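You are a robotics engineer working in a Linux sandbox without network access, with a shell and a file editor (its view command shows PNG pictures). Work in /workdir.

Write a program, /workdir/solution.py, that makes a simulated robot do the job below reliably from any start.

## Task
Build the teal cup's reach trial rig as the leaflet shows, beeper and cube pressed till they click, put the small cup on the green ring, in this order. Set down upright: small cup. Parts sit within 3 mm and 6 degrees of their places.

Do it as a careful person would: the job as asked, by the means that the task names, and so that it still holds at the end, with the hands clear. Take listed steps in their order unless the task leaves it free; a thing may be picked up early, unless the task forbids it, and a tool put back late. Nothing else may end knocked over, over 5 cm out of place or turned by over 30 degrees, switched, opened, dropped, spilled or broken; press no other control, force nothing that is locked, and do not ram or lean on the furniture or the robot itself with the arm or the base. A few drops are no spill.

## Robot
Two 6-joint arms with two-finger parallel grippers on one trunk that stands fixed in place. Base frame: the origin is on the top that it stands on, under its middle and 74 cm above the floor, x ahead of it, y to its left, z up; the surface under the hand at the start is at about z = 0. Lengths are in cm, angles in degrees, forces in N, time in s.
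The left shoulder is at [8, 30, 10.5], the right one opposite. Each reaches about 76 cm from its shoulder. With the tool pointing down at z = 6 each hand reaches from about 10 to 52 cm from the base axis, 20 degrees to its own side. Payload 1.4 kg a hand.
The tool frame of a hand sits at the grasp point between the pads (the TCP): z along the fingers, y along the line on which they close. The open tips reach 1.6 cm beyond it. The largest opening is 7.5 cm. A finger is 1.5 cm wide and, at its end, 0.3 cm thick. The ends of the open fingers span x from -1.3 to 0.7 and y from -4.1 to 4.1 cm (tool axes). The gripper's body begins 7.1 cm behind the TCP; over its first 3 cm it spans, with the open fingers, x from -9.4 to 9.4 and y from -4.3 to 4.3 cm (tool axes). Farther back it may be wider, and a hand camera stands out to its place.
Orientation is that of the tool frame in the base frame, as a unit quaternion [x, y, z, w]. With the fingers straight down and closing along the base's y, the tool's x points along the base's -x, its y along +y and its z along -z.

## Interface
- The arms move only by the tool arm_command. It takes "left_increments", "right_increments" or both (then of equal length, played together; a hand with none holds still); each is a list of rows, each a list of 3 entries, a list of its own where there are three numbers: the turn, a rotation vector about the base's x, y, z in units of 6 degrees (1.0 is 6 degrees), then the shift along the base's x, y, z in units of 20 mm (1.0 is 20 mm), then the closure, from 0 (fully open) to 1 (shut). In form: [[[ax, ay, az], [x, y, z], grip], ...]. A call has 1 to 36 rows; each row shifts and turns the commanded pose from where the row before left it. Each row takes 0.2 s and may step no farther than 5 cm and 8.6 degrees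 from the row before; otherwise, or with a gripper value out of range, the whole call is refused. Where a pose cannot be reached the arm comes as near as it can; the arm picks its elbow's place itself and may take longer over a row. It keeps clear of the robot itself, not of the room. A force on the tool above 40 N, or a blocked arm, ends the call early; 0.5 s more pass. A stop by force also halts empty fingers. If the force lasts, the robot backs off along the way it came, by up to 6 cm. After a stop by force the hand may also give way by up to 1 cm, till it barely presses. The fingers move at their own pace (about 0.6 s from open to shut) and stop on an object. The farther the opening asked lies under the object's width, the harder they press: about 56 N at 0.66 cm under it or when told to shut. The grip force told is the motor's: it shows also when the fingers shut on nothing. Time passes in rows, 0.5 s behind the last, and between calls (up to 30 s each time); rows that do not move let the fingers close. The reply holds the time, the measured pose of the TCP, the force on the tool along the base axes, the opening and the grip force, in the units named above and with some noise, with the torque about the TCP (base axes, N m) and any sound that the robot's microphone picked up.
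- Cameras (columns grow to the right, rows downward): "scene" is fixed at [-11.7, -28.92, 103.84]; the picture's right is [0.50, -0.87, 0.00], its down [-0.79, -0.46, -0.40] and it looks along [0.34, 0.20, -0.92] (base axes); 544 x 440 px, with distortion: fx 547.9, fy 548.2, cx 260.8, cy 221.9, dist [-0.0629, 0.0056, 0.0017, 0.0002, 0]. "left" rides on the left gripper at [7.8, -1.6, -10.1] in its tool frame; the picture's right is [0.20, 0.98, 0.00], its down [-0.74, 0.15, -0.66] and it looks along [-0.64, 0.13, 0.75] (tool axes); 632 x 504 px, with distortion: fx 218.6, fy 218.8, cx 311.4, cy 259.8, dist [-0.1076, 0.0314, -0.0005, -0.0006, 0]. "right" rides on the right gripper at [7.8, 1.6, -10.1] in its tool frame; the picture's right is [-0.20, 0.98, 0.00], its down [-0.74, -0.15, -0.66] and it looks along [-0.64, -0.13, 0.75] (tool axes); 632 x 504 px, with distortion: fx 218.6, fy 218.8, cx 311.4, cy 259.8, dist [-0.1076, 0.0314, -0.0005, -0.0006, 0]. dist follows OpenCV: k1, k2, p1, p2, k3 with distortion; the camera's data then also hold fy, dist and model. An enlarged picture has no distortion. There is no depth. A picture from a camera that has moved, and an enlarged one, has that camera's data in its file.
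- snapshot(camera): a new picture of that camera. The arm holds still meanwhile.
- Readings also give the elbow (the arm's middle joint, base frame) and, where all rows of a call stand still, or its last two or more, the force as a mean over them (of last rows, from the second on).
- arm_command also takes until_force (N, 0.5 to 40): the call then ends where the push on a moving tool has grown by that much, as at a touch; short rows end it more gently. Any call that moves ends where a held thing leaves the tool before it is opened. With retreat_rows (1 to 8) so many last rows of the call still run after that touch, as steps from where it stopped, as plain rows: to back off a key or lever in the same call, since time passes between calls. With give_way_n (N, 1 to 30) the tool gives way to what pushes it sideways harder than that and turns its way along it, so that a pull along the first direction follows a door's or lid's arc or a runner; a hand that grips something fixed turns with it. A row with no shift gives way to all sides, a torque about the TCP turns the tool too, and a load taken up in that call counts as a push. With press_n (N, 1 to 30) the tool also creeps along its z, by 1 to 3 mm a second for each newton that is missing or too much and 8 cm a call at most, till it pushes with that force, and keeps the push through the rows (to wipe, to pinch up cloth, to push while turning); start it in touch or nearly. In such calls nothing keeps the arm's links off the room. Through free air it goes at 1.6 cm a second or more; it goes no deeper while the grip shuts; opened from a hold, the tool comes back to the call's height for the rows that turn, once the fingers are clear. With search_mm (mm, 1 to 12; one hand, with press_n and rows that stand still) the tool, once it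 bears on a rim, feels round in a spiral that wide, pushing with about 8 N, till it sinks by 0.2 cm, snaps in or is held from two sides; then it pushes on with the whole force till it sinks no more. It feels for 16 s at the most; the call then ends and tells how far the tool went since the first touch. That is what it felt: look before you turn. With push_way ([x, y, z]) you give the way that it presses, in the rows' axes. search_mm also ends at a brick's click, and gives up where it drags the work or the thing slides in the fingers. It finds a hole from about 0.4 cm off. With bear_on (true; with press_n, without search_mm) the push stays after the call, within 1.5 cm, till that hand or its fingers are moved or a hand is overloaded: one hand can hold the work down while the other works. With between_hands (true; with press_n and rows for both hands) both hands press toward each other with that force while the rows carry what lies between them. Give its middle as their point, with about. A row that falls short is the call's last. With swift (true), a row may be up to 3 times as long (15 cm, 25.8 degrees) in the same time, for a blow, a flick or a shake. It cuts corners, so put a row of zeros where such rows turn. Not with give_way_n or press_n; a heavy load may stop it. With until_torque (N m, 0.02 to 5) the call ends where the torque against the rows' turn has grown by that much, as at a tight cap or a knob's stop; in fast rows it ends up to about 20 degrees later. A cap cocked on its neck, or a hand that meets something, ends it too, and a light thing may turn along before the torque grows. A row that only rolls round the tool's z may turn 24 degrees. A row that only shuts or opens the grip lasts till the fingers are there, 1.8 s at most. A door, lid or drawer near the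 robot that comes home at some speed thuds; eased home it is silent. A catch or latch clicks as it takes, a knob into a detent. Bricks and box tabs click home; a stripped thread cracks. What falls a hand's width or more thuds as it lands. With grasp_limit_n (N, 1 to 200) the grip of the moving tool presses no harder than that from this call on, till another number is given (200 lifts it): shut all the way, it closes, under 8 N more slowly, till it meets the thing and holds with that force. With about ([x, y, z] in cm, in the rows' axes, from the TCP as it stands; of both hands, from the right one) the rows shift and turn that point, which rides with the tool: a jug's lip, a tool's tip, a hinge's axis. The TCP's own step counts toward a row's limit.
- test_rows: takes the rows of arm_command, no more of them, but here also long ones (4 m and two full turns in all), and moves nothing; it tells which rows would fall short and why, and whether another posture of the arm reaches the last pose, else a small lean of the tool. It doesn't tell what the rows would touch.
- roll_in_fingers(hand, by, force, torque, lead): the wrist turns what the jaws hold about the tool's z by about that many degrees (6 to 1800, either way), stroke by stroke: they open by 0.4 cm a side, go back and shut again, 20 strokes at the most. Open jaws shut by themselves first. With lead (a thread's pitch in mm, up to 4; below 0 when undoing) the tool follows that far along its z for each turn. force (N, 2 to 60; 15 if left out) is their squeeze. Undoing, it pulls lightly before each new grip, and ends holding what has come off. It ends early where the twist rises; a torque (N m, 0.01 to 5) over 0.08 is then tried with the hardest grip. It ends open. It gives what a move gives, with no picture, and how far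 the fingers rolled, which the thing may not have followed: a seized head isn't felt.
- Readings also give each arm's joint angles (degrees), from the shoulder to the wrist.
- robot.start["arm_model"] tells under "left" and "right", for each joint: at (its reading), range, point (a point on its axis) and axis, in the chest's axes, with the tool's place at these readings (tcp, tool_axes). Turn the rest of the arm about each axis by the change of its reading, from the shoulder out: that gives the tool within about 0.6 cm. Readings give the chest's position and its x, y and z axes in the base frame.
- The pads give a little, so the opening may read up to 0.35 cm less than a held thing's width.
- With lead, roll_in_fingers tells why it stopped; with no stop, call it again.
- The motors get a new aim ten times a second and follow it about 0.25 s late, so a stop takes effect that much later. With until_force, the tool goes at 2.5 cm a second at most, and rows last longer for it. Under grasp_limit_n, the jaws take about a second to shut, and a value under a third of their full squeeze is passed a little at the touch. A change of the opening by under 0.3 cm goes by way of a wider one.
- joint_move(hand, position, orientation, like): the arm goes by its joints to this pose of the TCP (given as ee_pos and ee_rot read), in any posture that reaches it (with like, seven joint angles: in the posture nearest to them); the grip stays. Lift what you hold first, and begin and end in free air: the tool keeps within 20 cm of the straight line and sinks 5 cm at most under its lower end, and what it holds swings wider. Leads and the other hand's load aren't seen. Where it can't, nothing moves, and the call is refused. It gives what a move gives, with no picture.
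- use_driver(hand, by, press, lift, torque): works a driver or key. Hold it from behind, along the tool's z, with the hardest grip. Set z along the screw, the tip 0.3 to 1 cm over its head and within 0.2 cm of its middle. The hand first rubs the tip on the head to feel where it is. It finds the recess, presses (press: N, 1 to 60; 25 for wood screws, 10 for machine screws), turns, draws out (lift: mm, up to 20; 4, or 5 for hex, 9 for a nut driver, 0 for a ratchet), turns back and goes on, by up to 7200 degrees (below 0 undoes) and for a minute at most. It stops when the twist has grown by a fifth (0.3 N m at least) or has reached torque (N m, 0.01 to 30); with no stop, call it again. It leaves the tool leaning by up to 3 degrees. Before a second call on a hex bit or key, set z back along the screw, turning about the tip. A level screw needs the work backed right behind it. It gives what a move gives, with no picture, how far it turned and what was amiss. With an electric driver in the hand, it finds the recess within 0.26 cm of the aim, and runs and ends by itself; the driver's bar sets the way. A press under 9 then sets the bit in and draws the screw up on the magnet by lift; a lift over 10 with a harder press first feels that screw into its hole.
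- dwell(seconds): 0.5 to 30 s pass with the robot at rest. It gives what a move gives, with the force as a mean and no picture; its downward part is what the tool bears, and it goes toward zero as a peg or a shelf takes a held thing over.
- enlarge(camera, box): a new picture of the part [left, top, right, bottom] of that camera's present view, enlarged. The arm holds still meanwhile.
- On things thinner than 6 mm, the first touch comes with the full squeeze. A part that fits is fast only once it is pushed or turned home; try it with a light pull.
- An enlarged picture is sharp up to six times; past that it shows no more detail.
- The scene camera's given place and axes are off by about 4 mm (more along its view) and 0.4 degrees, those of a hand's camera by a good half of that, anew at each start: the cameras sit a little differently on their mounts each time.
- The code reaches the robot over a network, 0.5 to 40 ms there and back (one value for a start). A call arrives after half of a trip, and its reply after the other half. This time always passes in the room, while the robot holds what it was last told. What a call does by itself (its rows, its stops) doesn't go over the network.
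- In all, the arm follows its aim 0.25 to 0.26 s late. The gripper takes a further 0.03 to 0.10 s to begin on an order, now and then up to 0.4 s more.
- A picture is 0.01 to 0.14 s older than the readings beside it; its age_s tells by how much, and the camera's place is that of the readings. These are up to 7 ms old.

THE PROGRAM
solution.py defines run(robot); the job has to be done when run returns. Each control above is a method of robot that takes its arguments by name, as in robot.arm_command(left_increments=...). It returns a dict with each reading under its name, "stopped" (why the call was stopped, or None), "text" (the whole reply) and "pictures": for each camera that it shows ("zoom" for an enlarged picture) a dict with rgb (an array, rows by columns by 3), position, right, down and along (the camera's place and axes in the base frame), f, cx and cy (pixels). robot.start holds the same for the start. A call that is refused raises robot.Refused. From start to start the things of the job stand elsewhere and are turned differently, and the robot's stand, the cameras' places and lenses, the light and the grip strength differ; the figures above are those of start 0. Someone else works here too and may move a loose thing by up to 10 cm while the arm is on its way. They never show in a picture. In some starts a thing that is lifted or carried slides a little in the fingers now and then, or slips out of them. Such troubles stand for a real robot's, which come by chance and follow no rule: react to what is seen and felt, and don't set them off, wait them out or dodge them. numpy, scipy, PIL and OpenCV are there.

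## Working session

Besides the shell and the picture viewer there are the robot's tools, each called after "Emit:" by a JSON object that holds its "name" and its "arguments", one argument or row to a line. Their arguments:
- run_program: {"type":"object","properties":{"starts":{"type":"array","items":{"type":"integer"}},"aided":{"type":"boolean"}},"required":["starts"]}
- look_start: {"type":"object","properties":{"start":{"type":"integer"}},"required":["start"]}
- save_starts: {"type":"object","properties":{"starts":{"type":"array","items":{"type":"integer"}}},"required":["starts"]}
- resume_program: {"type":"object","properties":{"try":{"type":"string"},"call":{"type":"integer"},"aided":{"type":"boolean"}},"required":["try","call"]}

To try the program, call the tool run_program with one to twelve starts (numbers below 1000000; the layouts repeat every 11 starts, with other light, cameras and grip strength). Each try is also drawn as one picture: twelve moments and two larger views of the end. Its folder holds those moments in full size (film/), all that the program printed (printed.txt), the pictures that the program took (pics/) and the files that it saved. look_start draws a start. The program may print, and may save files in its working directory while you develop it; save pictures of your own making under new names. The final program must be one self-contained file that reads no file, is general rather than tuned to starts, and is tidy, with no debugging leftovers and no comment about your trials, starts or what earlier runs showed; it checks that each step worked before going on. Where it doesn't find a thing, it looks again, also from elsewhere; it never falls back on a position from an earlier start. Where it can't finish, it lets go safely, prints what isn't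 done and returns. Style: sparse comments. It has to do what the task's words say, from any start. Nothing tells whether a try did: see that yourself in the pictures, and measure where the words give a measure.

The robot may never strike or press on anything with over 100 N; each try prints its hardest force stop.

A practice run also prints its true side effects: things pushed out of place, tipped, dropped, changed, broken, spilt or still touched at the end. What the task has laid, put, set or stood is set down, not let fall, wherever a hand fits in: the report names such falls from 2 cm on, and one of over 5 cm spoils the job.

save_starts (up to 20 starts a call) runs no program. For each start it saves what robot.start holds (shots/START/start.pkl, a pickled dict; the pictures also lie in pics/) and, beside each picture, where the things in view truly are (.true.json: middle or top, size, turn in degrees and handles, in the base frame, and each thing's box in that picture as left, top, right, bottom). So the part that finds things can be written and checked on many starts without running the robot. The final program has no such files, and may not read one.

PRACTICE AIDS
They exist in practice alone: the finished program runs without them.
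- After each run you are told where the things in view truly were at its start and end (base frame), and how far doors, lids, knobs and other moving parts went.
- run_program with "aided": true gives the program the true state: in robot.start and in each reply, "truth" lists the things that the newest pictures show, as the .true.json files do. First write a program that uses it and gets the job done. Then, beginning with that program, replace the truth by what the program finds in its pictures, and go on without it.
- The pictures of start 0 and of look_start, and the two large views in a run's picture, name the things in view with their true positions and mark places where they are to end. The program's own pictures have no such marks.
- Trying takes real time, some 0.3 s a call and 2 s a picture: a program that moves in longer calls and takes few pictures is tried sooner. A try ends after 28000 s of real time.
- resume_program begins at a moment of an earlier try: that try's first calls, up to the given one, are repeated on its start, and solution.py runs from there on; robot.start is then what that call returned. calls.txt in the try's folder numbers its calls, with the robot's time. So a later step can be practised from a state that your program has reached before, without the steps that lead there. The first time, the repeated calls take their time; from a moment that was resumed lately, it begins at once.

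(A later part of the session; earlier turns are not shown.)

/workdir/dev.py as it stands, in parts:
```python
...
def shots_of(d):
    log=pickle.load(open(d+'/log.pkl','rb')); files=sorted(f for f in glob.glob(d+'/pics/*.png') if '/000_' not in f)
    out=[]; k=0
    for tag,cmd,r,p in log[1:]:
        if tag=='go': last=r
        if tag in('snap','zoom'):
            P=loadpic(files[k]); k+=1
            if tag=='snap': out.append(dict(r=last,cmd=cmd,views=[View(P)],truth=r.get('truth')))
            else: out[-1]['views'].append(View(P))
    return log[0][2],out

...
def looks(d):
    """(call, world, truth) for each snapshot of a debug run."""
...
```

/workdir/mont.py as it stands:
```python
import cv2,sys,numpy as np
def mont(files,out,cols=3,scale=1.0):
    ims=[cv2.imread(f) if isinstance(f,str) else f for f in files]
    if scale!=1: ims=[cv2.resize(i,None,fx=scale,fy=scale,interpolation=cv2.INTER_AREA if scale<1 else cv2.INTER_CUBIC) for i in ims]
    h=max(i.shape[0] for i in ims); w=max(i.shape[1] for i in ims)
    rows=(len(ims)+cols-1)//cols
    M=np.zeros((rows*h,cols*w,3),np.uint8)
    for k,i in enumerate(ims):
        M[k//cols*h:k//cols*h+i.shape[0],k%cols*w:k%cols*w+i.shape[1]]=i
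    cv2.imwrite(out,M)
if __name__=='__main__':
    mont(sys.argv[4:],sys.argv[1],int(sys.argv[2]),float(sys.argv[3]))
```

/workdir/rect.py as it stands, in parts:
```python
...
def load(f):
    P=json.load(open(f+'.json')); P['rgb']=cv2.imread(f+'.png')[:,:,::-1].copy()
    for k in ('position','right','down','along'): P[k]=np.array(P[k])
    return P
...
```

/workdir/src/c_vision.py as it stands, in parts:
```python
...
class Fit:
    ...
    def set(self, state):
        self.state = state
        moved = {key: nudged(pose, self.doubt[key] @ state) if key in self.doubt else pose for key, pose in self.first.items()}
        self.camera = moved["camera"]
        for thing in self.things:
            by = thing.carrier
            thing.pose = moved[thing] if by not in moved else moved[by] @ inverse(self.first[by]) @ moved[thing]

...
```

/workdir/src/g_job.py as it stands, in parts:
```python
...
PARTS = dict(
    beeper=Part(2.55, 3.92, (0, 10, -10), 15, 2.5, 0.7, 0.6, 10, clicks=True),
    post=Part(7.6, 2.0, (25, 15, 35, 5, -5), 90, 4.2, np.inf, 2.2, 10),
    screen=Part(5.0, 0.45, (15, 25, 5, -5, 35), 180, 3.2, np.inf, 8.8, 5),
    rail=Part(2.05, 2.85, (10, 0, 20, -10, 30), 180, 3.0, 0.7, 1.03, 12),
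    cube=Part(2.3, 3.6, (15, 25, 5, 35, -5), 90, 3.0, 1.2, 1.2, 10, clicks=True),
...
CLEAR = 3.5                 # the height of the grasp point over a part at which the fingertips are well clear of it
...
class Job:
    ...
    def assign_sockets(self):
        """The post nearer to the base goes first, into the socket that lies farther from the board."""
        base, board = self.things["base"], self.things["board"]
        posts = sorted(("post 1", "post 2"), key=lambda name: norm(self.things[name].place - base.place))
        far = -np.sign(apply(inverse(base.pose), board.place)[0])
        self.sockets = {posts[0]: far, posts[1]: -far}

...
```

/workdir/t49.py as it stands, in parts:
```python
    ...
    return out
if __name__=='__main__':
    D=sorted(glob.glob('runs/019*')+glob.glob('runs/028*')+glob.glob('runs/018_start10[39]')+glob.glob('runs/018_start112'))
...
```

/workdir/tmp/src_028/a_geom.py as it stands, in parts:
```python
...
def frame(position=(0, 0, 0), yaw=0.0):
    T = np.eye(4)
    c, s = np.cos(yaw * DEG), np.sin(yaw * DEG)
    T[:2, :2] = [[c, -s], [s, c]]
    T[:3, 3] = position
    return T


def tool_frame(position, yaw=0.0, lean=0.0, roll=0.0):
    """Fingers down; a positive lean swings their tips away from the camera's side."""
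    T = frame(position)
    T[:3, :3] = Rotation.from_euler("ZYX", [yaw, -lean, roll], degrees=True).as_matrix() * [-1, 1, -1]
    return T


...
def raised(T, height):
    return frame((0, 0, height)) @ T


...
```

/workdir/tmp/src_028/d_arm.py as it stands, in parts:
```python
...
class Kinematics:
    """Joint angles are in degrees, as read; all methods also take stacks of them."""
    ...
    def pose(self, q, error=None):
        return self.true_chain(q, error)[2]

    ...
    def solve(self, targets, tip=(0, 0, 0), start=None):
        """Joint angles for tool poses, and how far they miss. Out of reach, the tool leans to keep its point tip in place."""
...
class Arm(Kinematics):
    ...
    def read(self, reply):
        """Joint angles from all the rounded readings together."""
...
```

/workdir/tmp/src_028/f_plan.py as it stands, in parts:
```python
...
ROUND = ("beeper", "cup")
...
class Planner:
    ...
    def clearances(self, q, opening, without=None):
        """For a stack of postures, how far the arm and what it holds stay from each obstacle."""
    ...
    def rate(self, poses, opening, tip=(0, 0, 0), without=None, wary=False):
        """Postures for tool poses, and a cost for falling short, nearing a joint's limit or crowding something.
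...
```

Emit:
{"name": "run_program", "arguments": {
  "starts": [135,136,137,138,139,140,141,142,143,144,145,126],
  "aided": true
}}

```text
start 135: the program ran to its end; ended at 375 s after 199 calls; force stops 0; side effects: none; picture: runs/029_start135/film.png
truly, at the start (base frame, cm): trial base middle [22.6, -44.6, 1.8], turned -107.0 degrees; slotted post middle [21.5, -2.6, 6.3], turned -90.0 degrees; slotted post middle [21.5, -9.1, 6.3], turned -90.0 degrees; orange screen middle [27.9, -11.1, 4.6], turned -90.0 degrees; top rail middle [14.4, -10.1, 2.3], turned -90.0 degrees; marker cube middle [21.4, -14.6, 2.6], turned -90.0 degrees; blue beeper middle [21.4, -21.1, 2.0], turned -90.0 degrees; small cup middle [25.6, -67.4, 4.1], turned -95.0 degrees; green ring top [19.0, -47.7, 1.4], turned -107.0 degrees; foam windscreen middle [42.0, -31.7, 3.7], turned -26.0 degrees; microphone middle [47.5, -34.4, 2.8], turned -26.0 degrees; microphone mute button middle [50.6, -36.0, 4.3], slid to -0.0 (shut 0.0, open 0.2); cereal bowl middle [52.0, 27.0, 3.4], turned -90.0 degrees; blue wooden block middle [28.0, 20.0, 2.0], turned -93.0 degrees; green wooden block middle [22.0, 30.0, 2.0], turned -59.0 degrees; yellow corn tub middle [23.0, 42.0, 2.8], turned -60.0 degrees
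truly, at the end (base frame, cm): trial base middle [22.6, -44.6, 1.8], turned -107.0 degrees; slotted post middle [30.2, -38.5, 6.9], turned -107.0 degrees; slotted post middle [25.5, -53.9, 6.9], turned -107.0 degrees; orange screen middle [27.8, -46.2, 7.4], turned 73.0 degrees; top rail middle [27.8, -46.2, 12.9], turned -107.0 degrees; marker cube middle [27.8, -46.2, 15.0], turned -108.0 degrees; blue beeper middle [22.5, -38.3, 2.6], turned -151.0 degrees; small cup middle [19.1, -47.7, 5.5], turned -68.0 degrees; green ring top [19.0, -47.7, 1.4], turned -107.0 degrees; yellow corn tub middle [23.0, 42.0, 2.8], turned -60.0 degrees; grey tray middle [47.0, 53.0, 1.8], turned 0.0 degrees; green wooden block middle [22.0, 30.0, 2.0], turned -59.0 degrees; cereal bowl middle [52.0, 27.0, 3.4], turned -90.0 degrees; foam windscreen middle [42.0, -31.7, 3.7], turned -26.0 degrees; blue wooden block middle [28.0, 20.0, 2.0], turned -93.0 degrees; red tomato tub middle [41.3, -59.5, 4.1], turned 25.0 degrees
truly, parts that move: microphone mute button slides from 0 (shut) to 2 (open) mm: -0 at the start, -0 to -0 on the way, -0 at the end
OK

start 136: the program ran to its end; ended at 423 s after 229 calls; force stops 0; side effects: none; picture: runs/029_start136/film.png
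truly, at the start (base frame, cm): trial base middle [24.1, -19.8, 1.8], turned -93.0 degrees; slotted post middle [27.6, 19.6, 6.3], turned -97.0 degrees; slotted post middle [26.8, 13.2, 6.3], turned -97.0 degrees; orange screen middle [33.0, 10.4, 4.6], turned -97.0 degrees; top rail middle [19.7, 13.1, 2.3], turned -97.0 degrees; marker cube middle [26.1, 7.7, 2.6], turned -97.0 degrees; blue beeper middle [25.3, 1.3, 2.0], turned -97.0 degrees; small cup middle [28.2, -44.7, 4.1], turned -133.0 degrees; green ring top [21.4, -23.6, 1.4], turned -93.0 degrees; yellow wooden block middle [33.0, 29.0, 2.0], turned -76.0 degrees; blue wooden block middle [28.0, 40.0, 2.0], turned -93.0 degrees; trial rig leaflet middle [53.0, 16.5, 13.3], turned -90.0 degrees; red tomato tub middle [45.2, -44.9, 4.1], turned -36.0 degrees; microphone mute button middle [50.6, -16.0, 4.3], slid to -0.0 (shut 0.0, open 0.2); red wooden block middle [23.0, 32.0, 2.0], turned -110.0 degrees; microphone middle [47.5, -14.4, 2.8], turned -26.0 degrees
truly, at the end (base frame, cm): trial base middle [24.1, -19.8, 1.8], turned -93.0 degrees; slotted post middle [30.1, -12.1, 6.9], turned 177.0 degrees; slotted post middle [29.2, -28.1, 6.9], turned -93.0 degrees; orange screen middle [29.6, -20.2, 7.4], turned -93.0 degrees; top rail middle [29.6, -20.1, 12.9], turned -93.0 degrees; marker cube middle [29.6, -20.1, 15.0], turned -94.0 degrees; blue beeper middle [22.5, -13.7, 2.6], turned -107.0 degrees; small cup middle [21.5, -23.7, 5.5], turned -86.0 degrees; green ring top [21.4, -23.6, 1.4], turned -93.0 degrees; blue wooden block middle [28.0, 40.0, 2.0], turned -93.0 degrees; green wooden block middle [22.0, 50.0, 2.0], turned -59.0 degrees; cereal bowl middle [52.0, 47.0, 3.4],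 turned -90.0 degrees; red wooden block middle [23.0, 32.0, 2.0], turned -110.0 degrees; yellow wooden block middle [33.0, 29.0, 2.0], turned -76.0 degrees; foam windscreen middle [42.0, -11.7, 3.7], turned -26.0 degrees; grey tray middle [47.0, 73.0, 1.8], turned 0.0 degrees
truly, parts that move: microphone mute button slides from 0 (shut) to 2 (open) mm: -0 at the start, -0 to -0 on the way, -0 at the end
OK

start 137: the program ran to its end; ended at 391 s after 211 calls; force stops 0; side effects: none; picture: runs/029_start137/film.png
truly, at the start (base frame, cm): trial base middle [21.8, -34.9, 1.8], turned -94.0 degrees; slotted post middle [20.3, 7.8, 6.3], turned -98.0 degrees; slotted post middle [19.4, 1.4, 6.3], turned -98.0 degrees; orange screen middle [25.5, -1.6, 4.6], turned -98.0 degrees; top rail middle [12.3, 1.4, 2.3], turned -98.0 degrees; marker cube middle [18.6, -4.1, 2.6], turned -98.0 degrees; blue beeper middle [17.6, -10.5, 2.0], turned -98.0 degrees; small cup middle [25.4, -57.1, 4.1], turned -130.0 degrees; green ring top [19.0, -38.7, 1.4], turned -94.0 degrees; foam windscreen middle [42.0, -21.7, 3.7], turned -26.0 degrees; microphone middle [47.5, -24.4, 2.8], turned -26.0 degrees; microphone mute button middle [50.6, -26.0, 4.3], slid to -0.0 (shut 0.0, open 0.2); blue wooden block middle [28.0, 30.0, 2.0], turned -93.0 degrees; yellow wooden block middle [33.0, 19.0, 2.0], turned -76.0 degrees; cereal bowl middle [52.0, 37.0, 3.4], turned -90.0 degrees; red wooden block middle [23.0, 22.0, 2.0], turned -110.0 degrees
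truly, at the end (base frame, cm): trial base middle [21.8, -34.9, 1.8], turned -94.0 degrees; slotted post middle [27.8, -27.4, 6.9], turned -94.0 degrees; slotted post middle [26.6, -43.3, 6.9], turned 176.0 degrees; orange screen middle [27.2, -35.3, 7.4], turned 86.0 degrees; top rail middle [27.2, -35.4, 12.9], turned -94.0 degrees; marker cube middle [27.2, -35.4, 15.0], turned 86.0 degrees; blue beeper middle [20.2, -28.8, 2.6], turned -120.0 degrees; small cup middle [19.1, -38.7, 5.5], turned -111.0 degrees; green ring top [19.0, -38.7, 1.4], turned -94.0 degrees; yellow corn tub middle [23.0, 52.0, 2.8], turned -60.0 degrees; green wooden block middle [22.0, 40.0, 2.0], turned -59.0 degrees; blue wooden block middle [28.0, 30.0, 2.0], turned -93.0 degrees; cereal bowl middle [52.0, 37.0, 3.4], turned -90.0 degrees; grey tray middle [47.0, 63.0, 1.8], turned 0.0 degrees; red wooden block middle [23.0, 22.0, 2.0], turned -110.0 degrees; yellow wooden block middle [33.0, 19.0, 2.0], turned -76.0 degrees
truly, parts that move: microphone mute button slides from 0 (shut) to 2 (open) mm: -0 at the start, -0 to -0 on the way, -0 at the end
OK

start 138: the program ran to its end; ended at 403 s after 222 calls; force stops 0; side effects: none; picture: runs/029_start138/film.png
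truly, at the start (base frame, cm): trial base middle [22.9, -18.2, 1.8], turned -93.0 degrees; slotted post middle [21.9, 17.0, 6.3], turned -88.0 degrees; slotted post middle [22.1, 10.5, 6.3], turned -88.0 degrees; orange screen middle [28.7, 8.7, 4.6], turned -88.0 degrees; top rail middle [15.2, 9.2, 2.3], turned -88.0 degrees; marker cube middle [22.3, 5.0, 2.6], turned -88.0 degrees; blue beeper middle [22.5, -1.5, 2.0], turned -88.0 degrees; small cup middle [25.3, -45.2, 4.1], turned -128.0 degrees; green ring top [20.2, -22.1, 1.4], turned -93.0 degrees; yellow wooden block middle [33.0, 29.0, 2.0], turned -76.0 degrees; blue wooden block middle [28.0, 40.0, 2.0], turned -93.0 degrees; trial rig leaflet middle [53.0, 16.5, 13.3], turned -90.0 degrees; microphone mute button middle [50.6, -16.0, 4.3], slid to -0.0 (shut 0.0, open 0.2); red wooden block middle [23.0, 32.0, 2.0], turned -110.0 degrees; microphone middle [47.5, -14.4, 2.8], turned -26.0 degrees; foam windscreen middle [42.0, -11.7, 3.7], turned -26.0 degrees
truly, at the end (base frame, cm): trial base middle [22.9, -18.2, 1.8], turned -93.0 degrees; slotted post middle [28.8, -10.5, 6.9], turned -93.0 degrees; slotted post middle [28.0, -26.5, 6.9], turned -93.0 degrees; orange screen middle [28.4, -18.6, 7.4], turned -93.0 degrees; top rail middle [28.4, -18.6, 12.9], turned -93.0 degrees; marker cube middle [28.4, -18.6, 15.0], turned -93.0 degrees; blue beeper middle [21.2, -12.1, 2.6], turned -94.0 degrees; small cup middle [20.3, -22.1, 5.5], turned -89.0 degrees; green ring top [20.2, -22.1, 1.4], turned -93.0 degrees; blue wooden block middle [28.0, 40.0, 2.0], turned -93.0 degrees; green wooden block middle [22.0, 50.0, 2.0], turned -59.0 degrees; yellow corn tub middle [23.0, 62.0, 2.8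], turned -60.0 degrees; cereal bowl middle [52.0, 47.0, 3.4], turned -90.0 degrees; red wooden block middle [23.0, 32.0, 2.0], turned -110.0 degrees; yellow wooden block middle [33.0, 29.0, 2.0], turned -76.0 degrees; foam windscreen middle [42.0, -11.7, 3.7], turned -26.0 degrees
truly, parts that move: microphone mute button slides from 0 (shut) to 2 (open) mm: -0 at the start, -0 to -0 on the way, -0 at the end
OK

start 139: the program ran to its end; ended at 416 s after 228 calls; force stops 0; side effects: none; picture: runs/029_start139/film.png
truly, at the start (base frame, cm): trial base middle [23.2, -41.6, 1.8], turned -90.0 degrees; slotted post middle [30.4, -0.7, 6.3], turned -99.0 degrees; slotted post middle [29.4, -7.1, 6.3], turned -99.0 degrees; orange screen middle [35.5, -10.0, 4.6], turned -99.0 degrees; top rail middle [22.3, -7.0, 2.3], turned -99.0 degrees; marker cube middle [28.6, -12.5, 2.6], turned -99.0 degrees; blue beeper middle [27.6, -19.0, 2.0], turned -99.0 degrees; small cup middle [26.7, -63.5, 4.1], turned -97.0 degrees; green ring top [20.7, -45.6, 1.4], turned -90.0 degrees; foam windscreen middle [42.0, -31.7, 3.7], turned -26.0 degrees; microphone middle [47.5, -34.4, 2.8], turned -26.0 degrees; microphone mute button middle [50.6, -36.0, 4.3], slid to -0.0 (shut 0.0, open 0.2); cereal bowl middle [52.0, 27.0, 3.4], turned -90.0 degrees; blue wooden block middle [28.0, 20.0, 2.0], turned -93.0 degrees; green wooden block middle [22.0, 30.0, 2.0], turned -59.0 degrees; yellow corn tub middle [23.0, 42.0, 2.8], turned -60.0 degrees
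truly, at the end (base frame, cm): trial base middle [23.2, -41.6, 1.8], turned -90.0 degrees; slotted post middle [28.8, -33.6, 6.9], turned -90.0 degrees; slotted post middle [28.7, -49.6, 6.9], turned -90.0 degrees; orange screen middle [28.7, -41.6, 7.4], turned 89.0 degrees; top rail middle [28.7, -41.6, 12.9], turned -90.0 degrees; marker cube middle [28.7, -41.6, 15.0], turned 90.0 degrees; blue beeper middle [21.3, -35.6, 2.6], turned -138.0 degrees; small cup middle [20.9, -45.5, 5.5], turned -36.0 degrees; green ring top [20.7, -45.6, 1.4], turned -90.0 degrees; yellow corn tub middle [23.0, 42.0, 2.8], turned -60.0 degrees; grey tray middle [47.0, 53.0, 1.8], turned 0.0 degrees; green wooden block middle [22.0, 30.0, 2.0], turned -59.0 degrees; cereal bowl middle [52.0, 27.0, 3.4], turned -90.0 degrees; foam windscreen middle [42.0, -31.7, 3.7], turned -26.0 degrees; blue wooden block middle [28.0, 20.0, 2.0], turned -93.0 degrees; microphone middle [47.5, -34.4, 2.8], turned -26.0 degrees
truly, parts that move: microphone mute button slides from 0 (shut) to 2 (open) mm: -0 at the start, -0 to -0 on the way, -0 at the end
OK

start 140: the program ran to its end; ended at 385 s after 203 calls; force stops 0; side effects: none; picture: runs/029_start140/film.png
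truly, at the start (base frame, cm): trial base middle [23.4, -36.0, 1.8], turned -92.0 degrees; slotted post middle [22.3, 5.3, 6.3], turned -102.0 degrees; slotted post middle [21.0, -1.1, 6.3], turned -102.0 degrees; orange screen middle [27.0, -4.4, 4.6], turned -102.0 degrees; top rail middle [14.0, -0.7, 2.3], turned -102.0 degrees; marker cube middle [19.9, -6.5, 2.6], turned -102.0 degrees; blue beeper middle [18.6, -12.8, 2.0], turned -102.0 degrees; small cup middle [23.9, -56.7, 4.1], turned -82.0 degrees; green ring top [20.8, -39.9, 1.4], turned -92.0 degrees; foam windscreen middle [42.0, -21.7, 3.7], turned -26.0 degrees; microphone middle [47.5, -24.4, 2.8], turned -26.0 degrees; microphone mute button middle [50.6, -26.0, 4.3], slid to -0.0 (shut 0.0, open 0.2); blue wooden block middle [28.0, 30.0, 2.0], turned -93.0 degrees; yellow wooden block middle [33.0, 19.0, 2.0], turned -76.0 degrees; cereal bowl middle [52.0, 37.0, 3.4], turned -90.0 degrees; red wooden block middle [23.0, 22.0, 2.0], turned -110.0 degrees
truly, at the end (base frame, cm): trial base middle [23.4, -36.0, 1.8], turned -92.0 degrees; slotted post middle [29.1, -28.1, 6.9], turned -91.0 degrees; slotted post middle [28.7, -44.1, 6.9], turned -91.0 degrees; orange screen middle [28.9, -36.0, 7.4], turned 88.0 degrees; top rail middle [28.9, -36.2, 12.9], turned -91.0 degrees; marker cube middle [28.9, -36.2, 15.0], turned 89.0 degrees; blue beeper middle [21.6, -29.9, 2.6], turned -151.0 degrees; small cup middle [20.8, -39.9, 5.5], turned -27.0 degrees; green ring top [20.8, -39.9, 1.4], turned -92.0 degrees; yellow corn tub middle [23.0, 52.0, 2.8], turned -60.0 degrees; green wooden block middle [22.0, 40.0, 2.0], turned -59.0 degrees; grey tray middle [47.0, 63.0, 1.8], turned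 0.0 degrees; blue wooden block middle [28.0, 30.0, 2.0], turned -93.0 degrees; cereal bowl middle [52.0, 37.0, 3.4], turned -90.0 degrees; red wooden block middle [23.0, 22.0, 2.0], turned -110.0 degrees; yellow wooden block middle [33.0, 19.0, 2.0], turned -76.0 degrees
truly, parts that move: microphone mute button slides from 0 (shut) to 2 (open) mm: -0 at the start, -0 to -0 on the way, -0 at the end
OK    !! MOVED 6 blue beeper [ 18.6 -12.8   2. ] -> [ 21.3 -11.5   2. ] -104.0 0

start 141: the program ran to its end; ended at 393 s after 212 calls; force stops 0; side effects: none; picture: runs/029_start141/film.png
truly, at the start (base frame, cm): trial base middle [24.5, -39.9, 1.8], turned -84.0 degrees; slotted post middle [17.6, -1.1, 6.3], turned -91.0 degrees; slotted post middle [17.6, -7.6, 6.3], turned -91.0 degrees; orange screen middle [24.0, -9.6, 4.6], turned -91.0 degrees; top rail middle [10.6, -8.5, 2.3], turned -91.0 degrees; marker cube middle [17.5, -13.1, 2.6], turned -91.0 degrees; blue beeper middle [17.4, -19.6, 2.0], turned -91.0 degrees; small cup middle [26.8, -61.4, 4.1], turned -115.0 degrees; green ring top [22.4, -44.1, 1.4], turned -84.0 degrees; foam windscreen middle [42.0, -31.7, 3.7], turned -26.0 degrees; microphone middle [47.5, -34.4, 2.8], turned -26.0 degrees; microphone mute button middle [50.6, -36.0, 4.3], slid to -0.0 (shut 0.0, open 0.2); cereal bowl middle [52.0, 27.0, 3.4], turned -90.0 degrees; blue wooden block middle [28.0, 20.0, 2.0], turned -93.0 degrees; green wooden block middle [22.0, 30.0, 2.0], turned -59.0 degrees; yellow corn tub middle [23.0, 42.0, 2.8], turned -60.0 degrees
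truly, at the end (base frame, cm): trial base middle [24.5, -39.9, 1.8], turned -84.0 degrees; slotted post middle [29.1, -31.3, 6.9], turned -84.0 degrees; slotted post middle [30.8, -47.3, 6.9], turned -84.0 degrees; orange screen middle [29.9, -39.2, 7.4], turned 96.0 degrees; top rail middle [29.9, -39.3, 12.9], turned -84.0 degrees; marker cube middle [29.9, -39.3, 15.0], turned 96.0 degrees; blue beeper middle [21.9, -34.1, 2.6], turned -144.0 degrees; small cup middle [22.5, -44.1, 5.5], turned -94.0 degrees; green ring top [22.4, -44.1, 1.4], turned -84.0 degrees; cereal bowl middle [52.0, 27.0, 3.4], turned -90.0 degrees; blue wooden block middle [28.0, 20.0, 2.0], turned -93.0 degrees; green wooden block middle [22.0, 30.0, 2.0], turned -59.0 degrees; yellow corn tub middle [23.0, 42.0, 2.8], turned -60.0 degrees; yellow wooden block middle [33.0, 9.0, 2.0], turned -76.0 degrees; red wooden block middle [23.0, 12.0, 2.0], turned -110.0 degrees; grey tray middle [47.0, 53.0, 1.8], turned 0.0 degrees
truly, parts that move: microphone mute button slides from 0 (shut) to 2 (open) mm: -0 at the start, -0 to -0 on the way, -0 at the end
OK

start 142: the program ran to its end; ended at 429 s after 229 calls; force stops 0; side effects: none; picture: runs/029_start142/film.png
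truly, at the start (base frame, cm): trial base middle [23.5, -16.5, 1.8], turned -90.0 degrees; slotted post middle [26.5, 19.6, 6.3], turned -86.0 degrees; slotted post middle [27.1, 13.1, 6.3], turned -86.0 degrees; orange screen middle [33.7, 11.6, 4.6], turned -86.0 degrees; top rail middle [20.2, 11.6, 2.3], turned -86.0 degrees; marker cube middle [27.5, 7.6, 2.6], turned -86.0 degrees; blue beeper middle [28.0, 1.2, 2.0], turned -86.0 degrees; small cup middle [20.2, -44.0, 4.1], turned -144.0 degrees; green ring top [21.0, -20.5, 1.4], turned -90.0 degrees; yellow wooden block middle [33.0, 29.0, 2.0], turned -76.0 degrees; red tomato tub middle [38.0, -38.6, 4.1], turned -19.0 degrees; trial rig leaflet middle [53.4, 16.8, 13.3], turned -90.0 degrees; blue wooden block middle [28.0, 40.0, 2.0], turned -93.0 degrees; microphone mute button middle [50.6, -16.0, 4.3], slid to -0.0 (shut 0.0, open 0.2); microphone middle [47.5, -14.4, 2.8], turned -26.0 degrees; red wooden block middle [23.0, 32.0, 2.0], turned -110.0 degrees
truly, at the end (base frame, cm): trial base middle [23.5, -16.5, 1.8], turned -90.0 degrees; slotted post middle [29.0, -8.5, 6.9], turned -180.0 degrees; slotted post middle [29.0, -24.6, 6.9], turned -90.0 degrees; orange screen middle [28.9, -16.6, 7.4], turned -90.0 degrees; top rail middle [28.9, -16.6, 12.9], turned -90.0 degrees; marker cube middle [28.9, -16.6, 15.0], turned -90.0 degrees; blue beeper middle [21.5, -10.5, 2.6], turned -93.0 degrees; small cup middle [21.0, -20.5, 5.5], turned 24.0 degrees; green ring top [21.0, -20.5, 1.4], turned -90.0 degrees; blue wooden block middle [28.0, 40.0, 2.0], turned -93.0 degrees; green wooden block middle [22.0, 50.0, 2.0], turned -59.0 degrees; yellow corn tub middle [23.0, 62.0, 2.8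], turned -60.0 degrees; cereal bowl middle [52.0, 47.0, 3.4], turned -90.0 degrees; yellow wooden block middle [33.0, 29.0, 2.0], turned -76.0 degrees; red wooden block middle [23.0, 32.0, 2.0], turned -110.0 degrees; foam windscreen middle [42.0, -11.7, 3.7], turned -26.0 degrees
truly, parts that move: microphone mute button slides from 0 (shut) to 2 (open) mm: -0 at the start, -0 to -0 on the way, -0 at the end
OK    !! SLID screen [-0.05  0.04 -0.58 -0.55  2.75 -0.04]

start 143: the program ran to its end; ended at 420 s after 226 calls; force stops 0; side effects: none; picture: runs/029_start143/film.png
truly, at the start (base frame, cm): trial base middle [25.5, -19.3, 1.8], turned -93.0 degrees; slotted post middle [24.1, 17.8, 6.3], turned -102.0 degrees; slotted post middle [22.8, 11.4, 6.3], turned -102.0 degrees; orange screen middle [28.8, 8.1, 4.6], turned -102.0 degrees; top rail middle [15.8, 11.8, 2.3], turned -102.0 degrees; marker cube middle [21.7, 6.0, 2.6], turned -102.0 degrees; blue beeper middle [20.4, -0.3, 2.0], turned -102.0 degrees; small cup middle [27.1, -42.5, 4.1], turned -129.0 degrees; green ring top [22.8, -23.1, 1.4], turned -93.0 degrees; yellow wooden block middle [33.0, 29.0, 2.0], turned -76.0 degrees; red tomato tub middle [45.9, -42.2, 4.1], turned -41.0 degrees; trial rig leaflet middle [53.0, 16.5, 13.3], turned -90.0 degrees; blue wooden block middle [28.0, 40.0, 2.0], turned -93.0 degrees; microphone mute button middle [50.6, -16.0, 4.3], slid to -0.0 (shut 0.0, open 0.2); microphone middle [47.5, -14.4, 2.8], turned -26.0 degrees; red wooden block middle [23.0, 32.0, 2.0], turned -110.0 degrees
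truly, at the end (base frame, cm): trial base middle [25.5, -19.3, 1.8], turned -93.0 degrees; slotted post middle [31.4, -11.6, 6.9], turned -93.0 degrees; slotted post middle [30.6, -27.6, 6.9], turned -93.0 degrees; orange screen middle [30.9, -19.6, 7.4], turned -93.0 degrees; top rail middle [30.9, -19.6, 12.9], turned -93.0 degrees; marker cube middle [30.9, -19.6, 15.0], turned -93.0 degrees; blue beeper middle [23.8, -13.2, 2.6], turned -124.0 degrees; small cup middle [22.9, -23.2, 5.5], turned -88.0 degrees; green ring top [22.8, -23.1, 1.4], turned -93.0 degrees; blue wooden block middle [28.0, 40.0, 2.0], turned -93.0 degrees; green wooden block middle [22.0, 50.0, 2.0], turned -59.0 degrees; cereal bowl middle [52.0, 47.0, 3.4], turned -90.0 degrees; yellow wooden block middle [33.0, 29.0, 2.0], turned -76.0 degrees; red wooden block middle [23.0, 32.0, 2.0], turned -110.0 degrees; foam windscreen middle [42.0, -11.7, 3.7], turned -26.0 degrees; grey tray middle [47.0, 73.0, 1.8], turned 0.0 degrees
truly, parts that move: microphone mute button slides from 0 (shut) to 2 (open) mm: -0 at the start, -0 to -0 on the way, -0 at the end
OK

start 144: the program ran to its end; ended at 396 s after 221 calls; force stops 0; side effects: none; picture: runs/029_start144/film.png
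truly, at the start (base frame, cm): trial base middle [23.2, -21.1, 1.8], turned -74.0 degrees; slotted post middle [29.8, 17.3, 6.3], turned -86.0 degrees; slotted post middle [30.2, 10.8, 6.3], turned -86.0 degrees; orange screen middle [36.9, 9.3, 4.6], turned -86.0 degrees; top rail middle [23.3, 9.3, 2.3], turned -86.0 degrees; marker cube middle [30.6, 5.3, 2.6], turned -86.0 degrees; blue beeper middle [31.1, -1.2, 2.0], turned -86.0 degrees; small cup middle [20.4, -47.5, 4.1], turned -128.0 degrees; green ring top [21.9, -25.7, 1.4], turned -74.0 degrees; yellow wooden block middle [33.0, 29.0, 2.0], turned -76.0 degrees; red tomato tub middle [43.0, -43.1, 4.1], turned -16.0 degrees; blue wooden block middle [28.0, 40.0, 2.0], turned -93.0 degrees; trial rig leaflet middle [53.0, 16.5, 13.3], turned -90.0 degrees; microphone mute button middle [50.6, -16.0, 4.3], slid to -0.0 (shut 0.0, open 0.2); microphone middle [47.5, -14.4, 2.8], turned -26.0 degrees; red wooden block middle [23.0, 32.0, 2.0], turned -110.0 degrees
truly, at the end (base frame, cm): trial base middle [23.2, -21.1, 1.8], turned -74.0 degrees; slotted post middle [26.3, -11.9, 6.9], turned -164.0 degrees; slotted post middle [30.7, -27.4, 6.9], turned -74.0 degrees; orange screen middle [28.5, -19.7, 7.4], turned -74.0 degrees; top rail middle [28.4, -19.6, 12.9], turned -74.0 degrees; marker cube middle [28.4, -19.6, 15.0], turned -74.0 degrees; blue beeper middle [19.7, -15.9, 2.6], turned -90.0 degrees; small cup middle [21.9, -25.6, 5.5], turned 13.0 degrees; green ring top [21.9, -25.7, 1.4], turned -74.0 degrees; blue wooden block middle [28.0, 40.0, 2.0], turned -93.0 degrees; green wooden block middle [22.0, 50.0, 2.0], turned -59.0 degrees; yellow corn tub middle [23.0, 62.0, 2.8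], turned -60.0 degrees; cereal bowl middle [52.0, 47.0, 3.4], turned -90.0 degrees; red wooden block middle [23.0, 32.0, 2.0], turned -110.0 degrees; yellow wooden block middle [33.0, 29.0, 2.0], turned -76.0 degrees; grey tray middle [47.0, 73.0, 1.8], turned 0.0 degrees
truly, parts that move: microphone mute button slides from 0 (shut) to 2 (open) mm: -0 at the start, -0 to -0 on the way, -0 at the end
OK

start 145: the program ran to its end; ended at 437 s after 247 calls; force stops 0; side effects: none; picture: runs/029_start145/film.png
truly, at the start (base frame, cm): trial base middle [23.6, -18.4, 1.8], turned -75.0 degrees; slotted post middle [29.6, 17.6, 6.3], turned -95.0 degrees; slotted post middle [29.0, 11.2, 6.3], turned -95.0 degrees; orange screen middle [35.3, 8.6, 4.6], turned -95.0 degrees; top rail middle [22.0, 10.7, 2.3], turned -95.0 degrees; marker cube middle [28.6, 5.7, 2.6], turned -95.0 degrees; blue beeper middle [28.0, -0.8, 2.0], turned -95.0 degrees; small cup middle [27.7, -41.5, 4.1], turned -96.0 degrees; green ring top [22.2, -22.9, 1.4], turned -75.0 degrees; yellow wooden block middle [33.0, 29.0, 2.0], turned -76.0 degrees; blue wooden block middle [28.0, 40.0, 2.0], turned -93.0 degrees; trial rig leaflet middle [53.0, 16.5, 13.3], turned -90.0 degrees; microphone mute button middle [50.6, -16.0, 4.3], slid to -0.0 (shut 0.0, open 0.2); microphone middle [47.5, -14.4, 2.8], turned -26.0 degrees; red wooden block middle [23.0, 32.0, 2.0], turned -110.0 degrees; foam windscreen middle [42.0, -11.7, 3.7], turned -26.0 degrees
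truly, at the end (base frame, cm): trial base middle [23.6, -18.4, 1.8], turned -75.0 degrees; slotted post middle [26.8, -9.2, 6.9], turned -165.0 degrees; slotted post middle [30.9, -24.7, 6.9], turned -75.0 degrees; orange screen middle [28.8, -17.1, 7.4], turned -75.0 degrees; top rail middle [28.8, -17.0, 12.9], turned -75.0 degrees; marker cube middle [28.8, -17.0, 15.0], turned -75.0 degrees; blue beeper middle [20.1, -13.1, 2.6], turned -86.0 degrees; small cup middle [22.2, -22.8, 5.5], turned 4.0 degrees; green ring top [22.2, -22.9, 1.4], turned -75.0 degrees; blue wooden block middle [28.0, 40.0, 2.0], turned -93.0 degrees; green wooden block middle [22.0, 50.0, 2.0], turned -59.0 degrees; yellow corn tub middle [23.0, 62.0, 2.8], turned -60.0 degrees; cereal bowl middle [52.0, 47.0, 3.4], turned -90.0 degrees; yellow wooden block middle [33.0, 29.0, 2.0], turned -76.0 degrees; red wooden block middle [23.0, 32.0, 2.0], turned -110.0 degrees; foam windscreen middle [42.0, -11.7, 3.7], turned -26.0 degrees
truly, parts that move: microphone mute button slides from 0 (shut) to 2 (open) mm: -0 at the start, -0 to -0 on the way, -0 at the end
OK    !! MOVED 6 blue beeper [28.  -0.8  2. ] -> [30.9  0.   2. ] -92.0 0

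start 126: the program ran to its end; ended at 394 s after 211 calls; force stops 0; side effects: none; picture: runs/029_start126/film.png
truly, at the start (base frame, cm): trial base middle [21.8, -34.9, 1.8], turned -94.0 degrees; slotted post middle [20.3, 7.8, 6.3], turned -98.0 degrees; slotted post middle [19.4, 1.4, 6.3], turned -98.0 degrees; orange screen middle [25.5, -1.6, 4.6], turned -98.0 degrees; top rail middle [12.3, 1.4, 2.3], turned -98.0 degrees; marker cube middle [18.6, -4.1, 2.6], turned -98.0 degrees; blue beeper middle [17.6, -10.5, 2.0], turned -98.0 degrees; small cup middle [25.4, -57.1, 4.1], turned -130.0 degrees; green ring top [19.0, -38.7, 1.4], turned -94.0 degrees; foam windscreen middle [42.0, -21.7, 3.7], turned -26.0 degrees; microphone middle [47.5, -24.4, 2.8], turned -26.0 degrees; microphone mute button middle [50.6, -26.0, 4.3], slid to -0.0 (shut 0.0, open 0.2); blue wooden block middle [28.0, 30.0, 2.0], turned -93.0 degrees; yellow wooden block middle [33.0, 19.0, 2.0], turned -76.0 degrees; cereal bowl middle [52.0, 37.0, 3.4], turned -90.0 degrees; red wooden block middle [23.0, 22.0, 2.0], turned -110.0 degrees
truly, at the end (base frame, cm): trial base middle [21.8, -34.9, 1.8], turned -94.0 degrees; slotted post middle [27.8, -27.4, 6.9], turned -95.0 degrees; slotted post middle [26.6, -43.3, 6.9], turned 176.0 degrees; orange screen middle [27.2, -35.3, 7.4], turned 86.0 degrees; top rail middle [27.2, -35.4, 12.9], turned -94.0 degrees; marker cube middle [27.2, -35.4, 15.0], turned 86.0 degrees; blue beeper middle [20.2, -28.8, 2.6], turned -124.0 degrees; small cup middle [19.0, -38.6, 5.5], turned -92.0 degrees; green ring top [19.0, -38.7, 1.4], turned -94.0 degrees; yellow corn tub middle [23.0, 52.0,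 2.8], turned -60.0 degrees; green wooden block middle [22.0, 40.0, 2.0], turned -59.0 degrees; blue wooden block middle [28.0, 30.0, 2.0], turned -93.0 degrees; cereal bowl middle [52.0, 37.0, 3.4], turned -90.0 degrees; grey tray middle [47.0, 63.0, 1.8], turned 0.0 degrees; red wooden block middle [23.0, 22.0, 2.0], turned -110.0 degrees; yellow wooden block middle [33.0, 19.0, 2.0], turned -76.0 degrees
truly, parts that move: microphone mute button slides from 0 (shut) to 2 (open) mm: -0 at the start, -0 to -0 on the way, -0 at the end
OK
```

```bash
cd /workdir && cat > t52.py <<'EOF'
# cost of unturned against turned mounting
from dev import *
from multiprocessing import Pool
def one(d):
    out=[]; done=set()
    LOG,st=pickle.load(open(d+'/log.pkl','rb'))
    L=list(looks(d)); prev=None
    for i,(c,s,make,truth) in enumerate(L):
        n=s['held']
        if n and n not in done and n.split()[0] not in ROUND:
            done.add(n); w=L[i-2][2](); w.held=None
            job=Job.__new__(Job); job.arm=w.arm; job.world=w; job.things=w.things; job.planner=Planner(w.arm,w); job.assign_sockets()
            if not hasattr(one,'s') or one.d!=d: one.s=job.sockets; one.d=d
            job.sockets=one.s; thing=w.things[n]; self=job
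            part, seat = PARTS[thing.kind], self.seat(thing)
            grasps = np.array([[tool_frame((0, 0, part.grip_height), yaw, lean) @ frame((0.2, 0, 0)) for yaw in range(0, 360, part.period)] for lean in part.leans])
            opening, top = min(7.5, part.width + 2), thing.high[2] - part.grip_height + CLEAR
            q, there = self.planner.rate(thing.pose @ grasps, opening)
            there += 0.3 * self.planner.rate(raised(thing.pose, max(top, part.lift)) @ grasps, opening)[1]
            seated, here = self.planner.rate(seat @ grasps, opening - 0.6, without=thing)
            here += self.planner.rate(raised(seat, part.entry + 0.3) @ grasps, part.width, without=thing)[1]
            cost = there[:, :, None] + here[:, None, :] + np.abs(q[:, :, None, 5] - seated[:, None, :, 5]) / 300
            cost += (np.abs(q[..., 5]) / 300 + 0.15 * np.arange(len(part.leans))[:, None])[..., None]
            k=np.unravel_index(cost.argmin(),cost.shape); u=cost+1e3*(1-np.eye(grasps.shape[1])); j=np.unravel_index(u.argmin(),u.shape)
            if u.min()-cost.min()>0.4: out.append(f'{d[-3:]} {n:7s} best {cost.min():.2f} lean {part.leans[k[0]]} {k[1:]} | unturned {u.min():.2f} lean {part.leans[j[0]]} yaw {j[1]*part.period} there {there[j[0],j[1]]:.2f} q {q[j[0],j[1]].round()} here {here[j[0],j[1]]:.2f} q {seated[j[0],j[1]].round()}'.replace('np.int64',''))
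    return out
if __name__=='__main__':
    for r in Pool(2).map(one,sorted(glob.glob('runs/029_start1[34]*')),1): print('\n'.join(r))
    st=pickle.load(open('runs/029_start135/log.pkl','rb'))[1]; K=Kinematics(st); print(K.low,K.high)
EOF
OMP_NUM_THREADS=1 python3 t52.py
```

```text
135 screen  best 0.91 lean 15 ((1), (0)) | unturned 2.64 lean -5 yaw 180 there 0.07 q [ 49.  16. 103.  64.  93. -44.] here 1.79 q [ -24.   -3.  117.   64.   95. -100.]
135 cube    best 1.24 lean 15 ((2), (0)) | unturned 1.81 lean -5 yaw 180 there 0.47 q [ 54.   3. 124.  56.  92. -38.] here 0.40 q [ -24.   -4.  102.   80.   95. -100.]
136 post 1  best 0.59 lean 35 ((2), (1)) | unturned 1.84 lean 25 yaw 180 there 1.68 q [ 65.  55.  33.  68.  82. -13.] here 0.00 q [ 31.  -1. 113.  54.  70. -50.]
137 post 2  best 0.15 lean 25 ((2), (1)) | unturned 0.74 lean 25 yaw 90 there 0.13 q [ 70.  14.  98.  67. 116.  79.] here 0.00 q [-35. -14. 126.  51.  79. -26.]
137 screen  best 4.00 lean 15 ((1), (0)) | unturned 5.98 lean 5 yaw 180 there 0.07 q [ 56.  24.  90.  66.  89. -24.] here 5.32 q [ -6.  -7. 120.  72.  87. -89.]
137 cube    best 4.11 lean 15 ((2), (0)) | unturned 5.00 lean -5 yaw 180 there 0.47 q [ 65.  22. 101.  66.  93. -15.] here 3.65 q [  1.  -7. 106.  86.  97. -83.]

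139 screen  best 0.76 lean 15 ((1), (0)) | unturned 2.97 lean -5 yaw 180 there 0.25 q [ 41.  31.  81.  71.  96. -41.] here 1.93 q [ -13.   -8.  121.   65.   98. -104.]
139 cube    best 1.16 lean 15 ((2), (0)) | unturned 1.97 lean -5 yaw 180 there 0.47 q [ 46.  17. 106.  59.  96. -37.] here 0.55 q [ -13.   -8.  106.   81.   98. -104.]
140 post 2  best 0.17 lean 25 ((2), (1)) | unturned 0.69 lean 25 yaw 90 there 0.06 q [ 68.   9. 102.  63. 115.  79.] here 0.00 q [-36. -12. 123.  48.  77. -31.]
140 screen  best 1.46 lean 15 ((1), (0)) | unturned 3.73 lean -5 yaw 180 there 0.23 q [ 55.  27.  86.  71.  92. -23.] here 2.76 q [ -1.  -8. 121.  67.  96. -88.]
140 cube    best 1.64 lean 15 ((2), (0)) | unturned 2.49 lean -5 yaw 180 there 0.47 q [ 63.  17. 107.  61.  91. -13.] here 1.12 q [ -1.  -8. 106.  83.  96. -89.]
141 post 2  best 0.20 lean 25 ((2), (1)) | unturned 0.62 lean 25 yaw 90 there 0.06 q [ 65.  -8. 122.  60. 110.  63.] here 0.00 q [-38.   0. 113.  52.  71. -42.]
141 screen  best 0.96 lean 25 ((1), (0)) | unturned 4.22 lean -5 yaw 180 there 0.13 q [ 52.  15. 104.  69.  90. -38.] here 3.29 q [ -10.   -3.  118.   68.   93. -106.]
141 rail    best 1.28 lean 10 ((1), (0)) | unturned 1.70 lean -10 yaw 180 there 0.88 q [ 77.  12. 117.  65.  89. -13.] here 0.03 q [  -6.   -5.  110.   77.   98. -102.]
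141 cube    best 1.33 lean 25 ((2), (0)) | unturned 3.02 lean -5 yaw 180 there 0.47 q [ 59.   3. 125.  61.  90. -31.] here 1.59 q [ -10.   -4.  103.   84.   93. -106.]
142 post 1  best 0.67 lean 35 ((2), (1)) | unturned 1.74 lean 25 yaw 180 there 1.59 q [ 65.  54.  35.  68.  76. -22.] here 0.00 q [ 37.   1. 112.  52.  69. -45.]

144 post 1  best 0.65 lean 35 ((2), (1)) | unturned 1.64 lean 25 yaw 180 there 1.41 q [ 61.  53.  36.  69.  77. -31.] here 0.00 q [ 35.  -4. 116.  60.  67. -69.]
145 post 1  best 0.59 lean 35 ((2), (1)) | unturned 1.52 lean 25 yaw 180 there 1.32 q [ 62.  50.  43.  63.  79. -18.] here 0.00 q [ 39.  -1. 113.  56.  66. -61.]
[-146.8  -86.8    3.2  -86.8    3.2 -116.8] [171.8 116.8 173.8  86.8 176.8 116.8]
```

View /workdir/runs/029_start137/film.png

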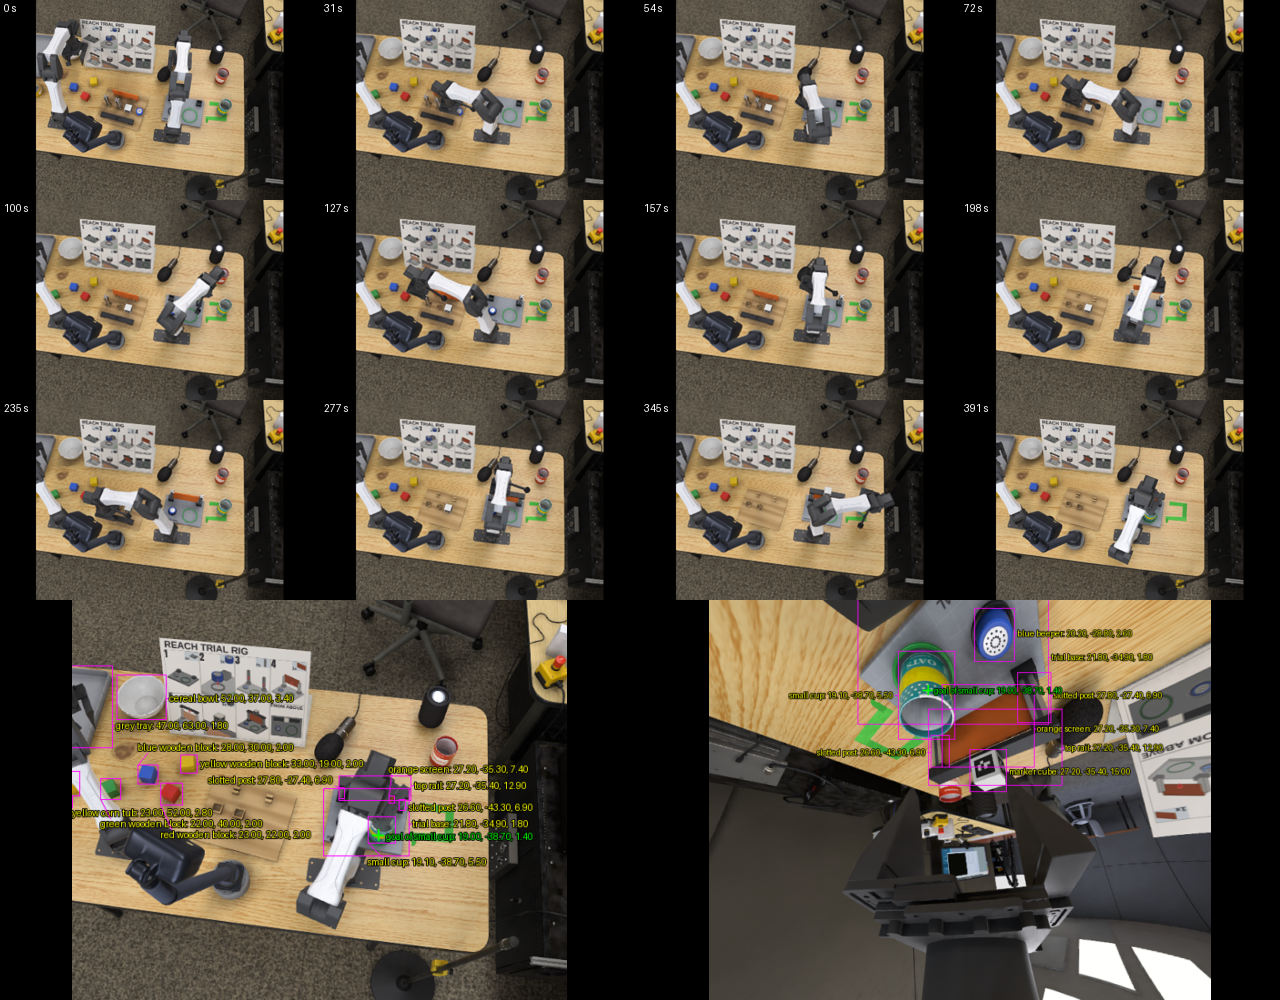

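```bash
cd /workdir && python3 - <<'EOF'
s=open('t52.py').read()
s=s.replace("            if u.min()-cost.min()>0.4:","""            if thing.kind=='post' and u.min()-cost.min()>0.8:
                for a in range(5):
                    for b in range(4):
                        if cost[a,b,b]<3:
                            g=self.planner.clearances(q[a,b][None],opening)[0]; out.append(f'   lean {part.leans[a]} yaw {b*90} cost {cost[a,b,b]:.2f} there {there[a,b]:.2f} miss {w.arm.solve(thing.pose@grasps[a,b])[1]:.2f} gaps {np.flatnonzero(g<1.3)} {g[g<1.3]} n {len(g)}')
            if thing.kind=='post' and u.min()-cost.min()>0.4:""").replace("runs/029_start1[34]*","runs/029_start1[34][2456]")
open('t53.py','w').write(s)
EOF
OMP_NUM_THREADS=1 python3 t53.py
```

```text
   lean 25 yaw 180 cost 1.84 there 1.68 miss 0.00 gaps [35] [1.05] n 42
136 post 1  best 0.59 lean 35 ((2), (1)) | unturned 1.84 lean 25 yaw 180 there 1.68 q [ 65.  55.  33.  68.  82. -13.] here 0.00 q [ 31.  -1. 113.  54.  70. -50.]
   lean 25 yaw 180 cost 1.74 there 1.59 miss 0.00 gaps [34] [1.05] n 42
142 post 1  best 0.67 lean 35 ((2), (1)) | unturned 1.74 lean 25 yaw 180 there 1.59 q [ 65.  54.  35.  68.  76. -22.] here 0.00 q [ 37.   1. 112.  52.  69. -45.]
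   lean 25 yaw 180 cost 1.64 there 1.41 miss 0.00 gaps [34] [1.05] n 42
   lean 35 yaw 90 cost 1.90 there 1.29 miss 0.00 gaps [34] [1.05] n 42
144 post 1  best 0.65 lean 35 ((2), (1)) | unturned 1.64 lean 25 yaw 180 there 1.41 q [ 61.  53.  36.  69.  77. -31.] here 0.00 q [ 35.  -4. 116.  60.  67. -69.]
   lean 25 yaw 180 cost 1.52 there 1.32 miss 0.00 gaps [34] [1.05] n 42
145 post 1  best 0.59 lean 35 ((2), (1)) | unturned 1.52 lean 25 yaw 180 there 1.32 q [ 62.  50.  43.  63.  79. -18.] here 0.00 q [ 39.  -1. 113.  56.  66. -61.]
[-146.8  -86.8    3.2  -86.8    3.2 -116.8] [171.8 116.8 173.8  86.8 176.8 116.8]
```

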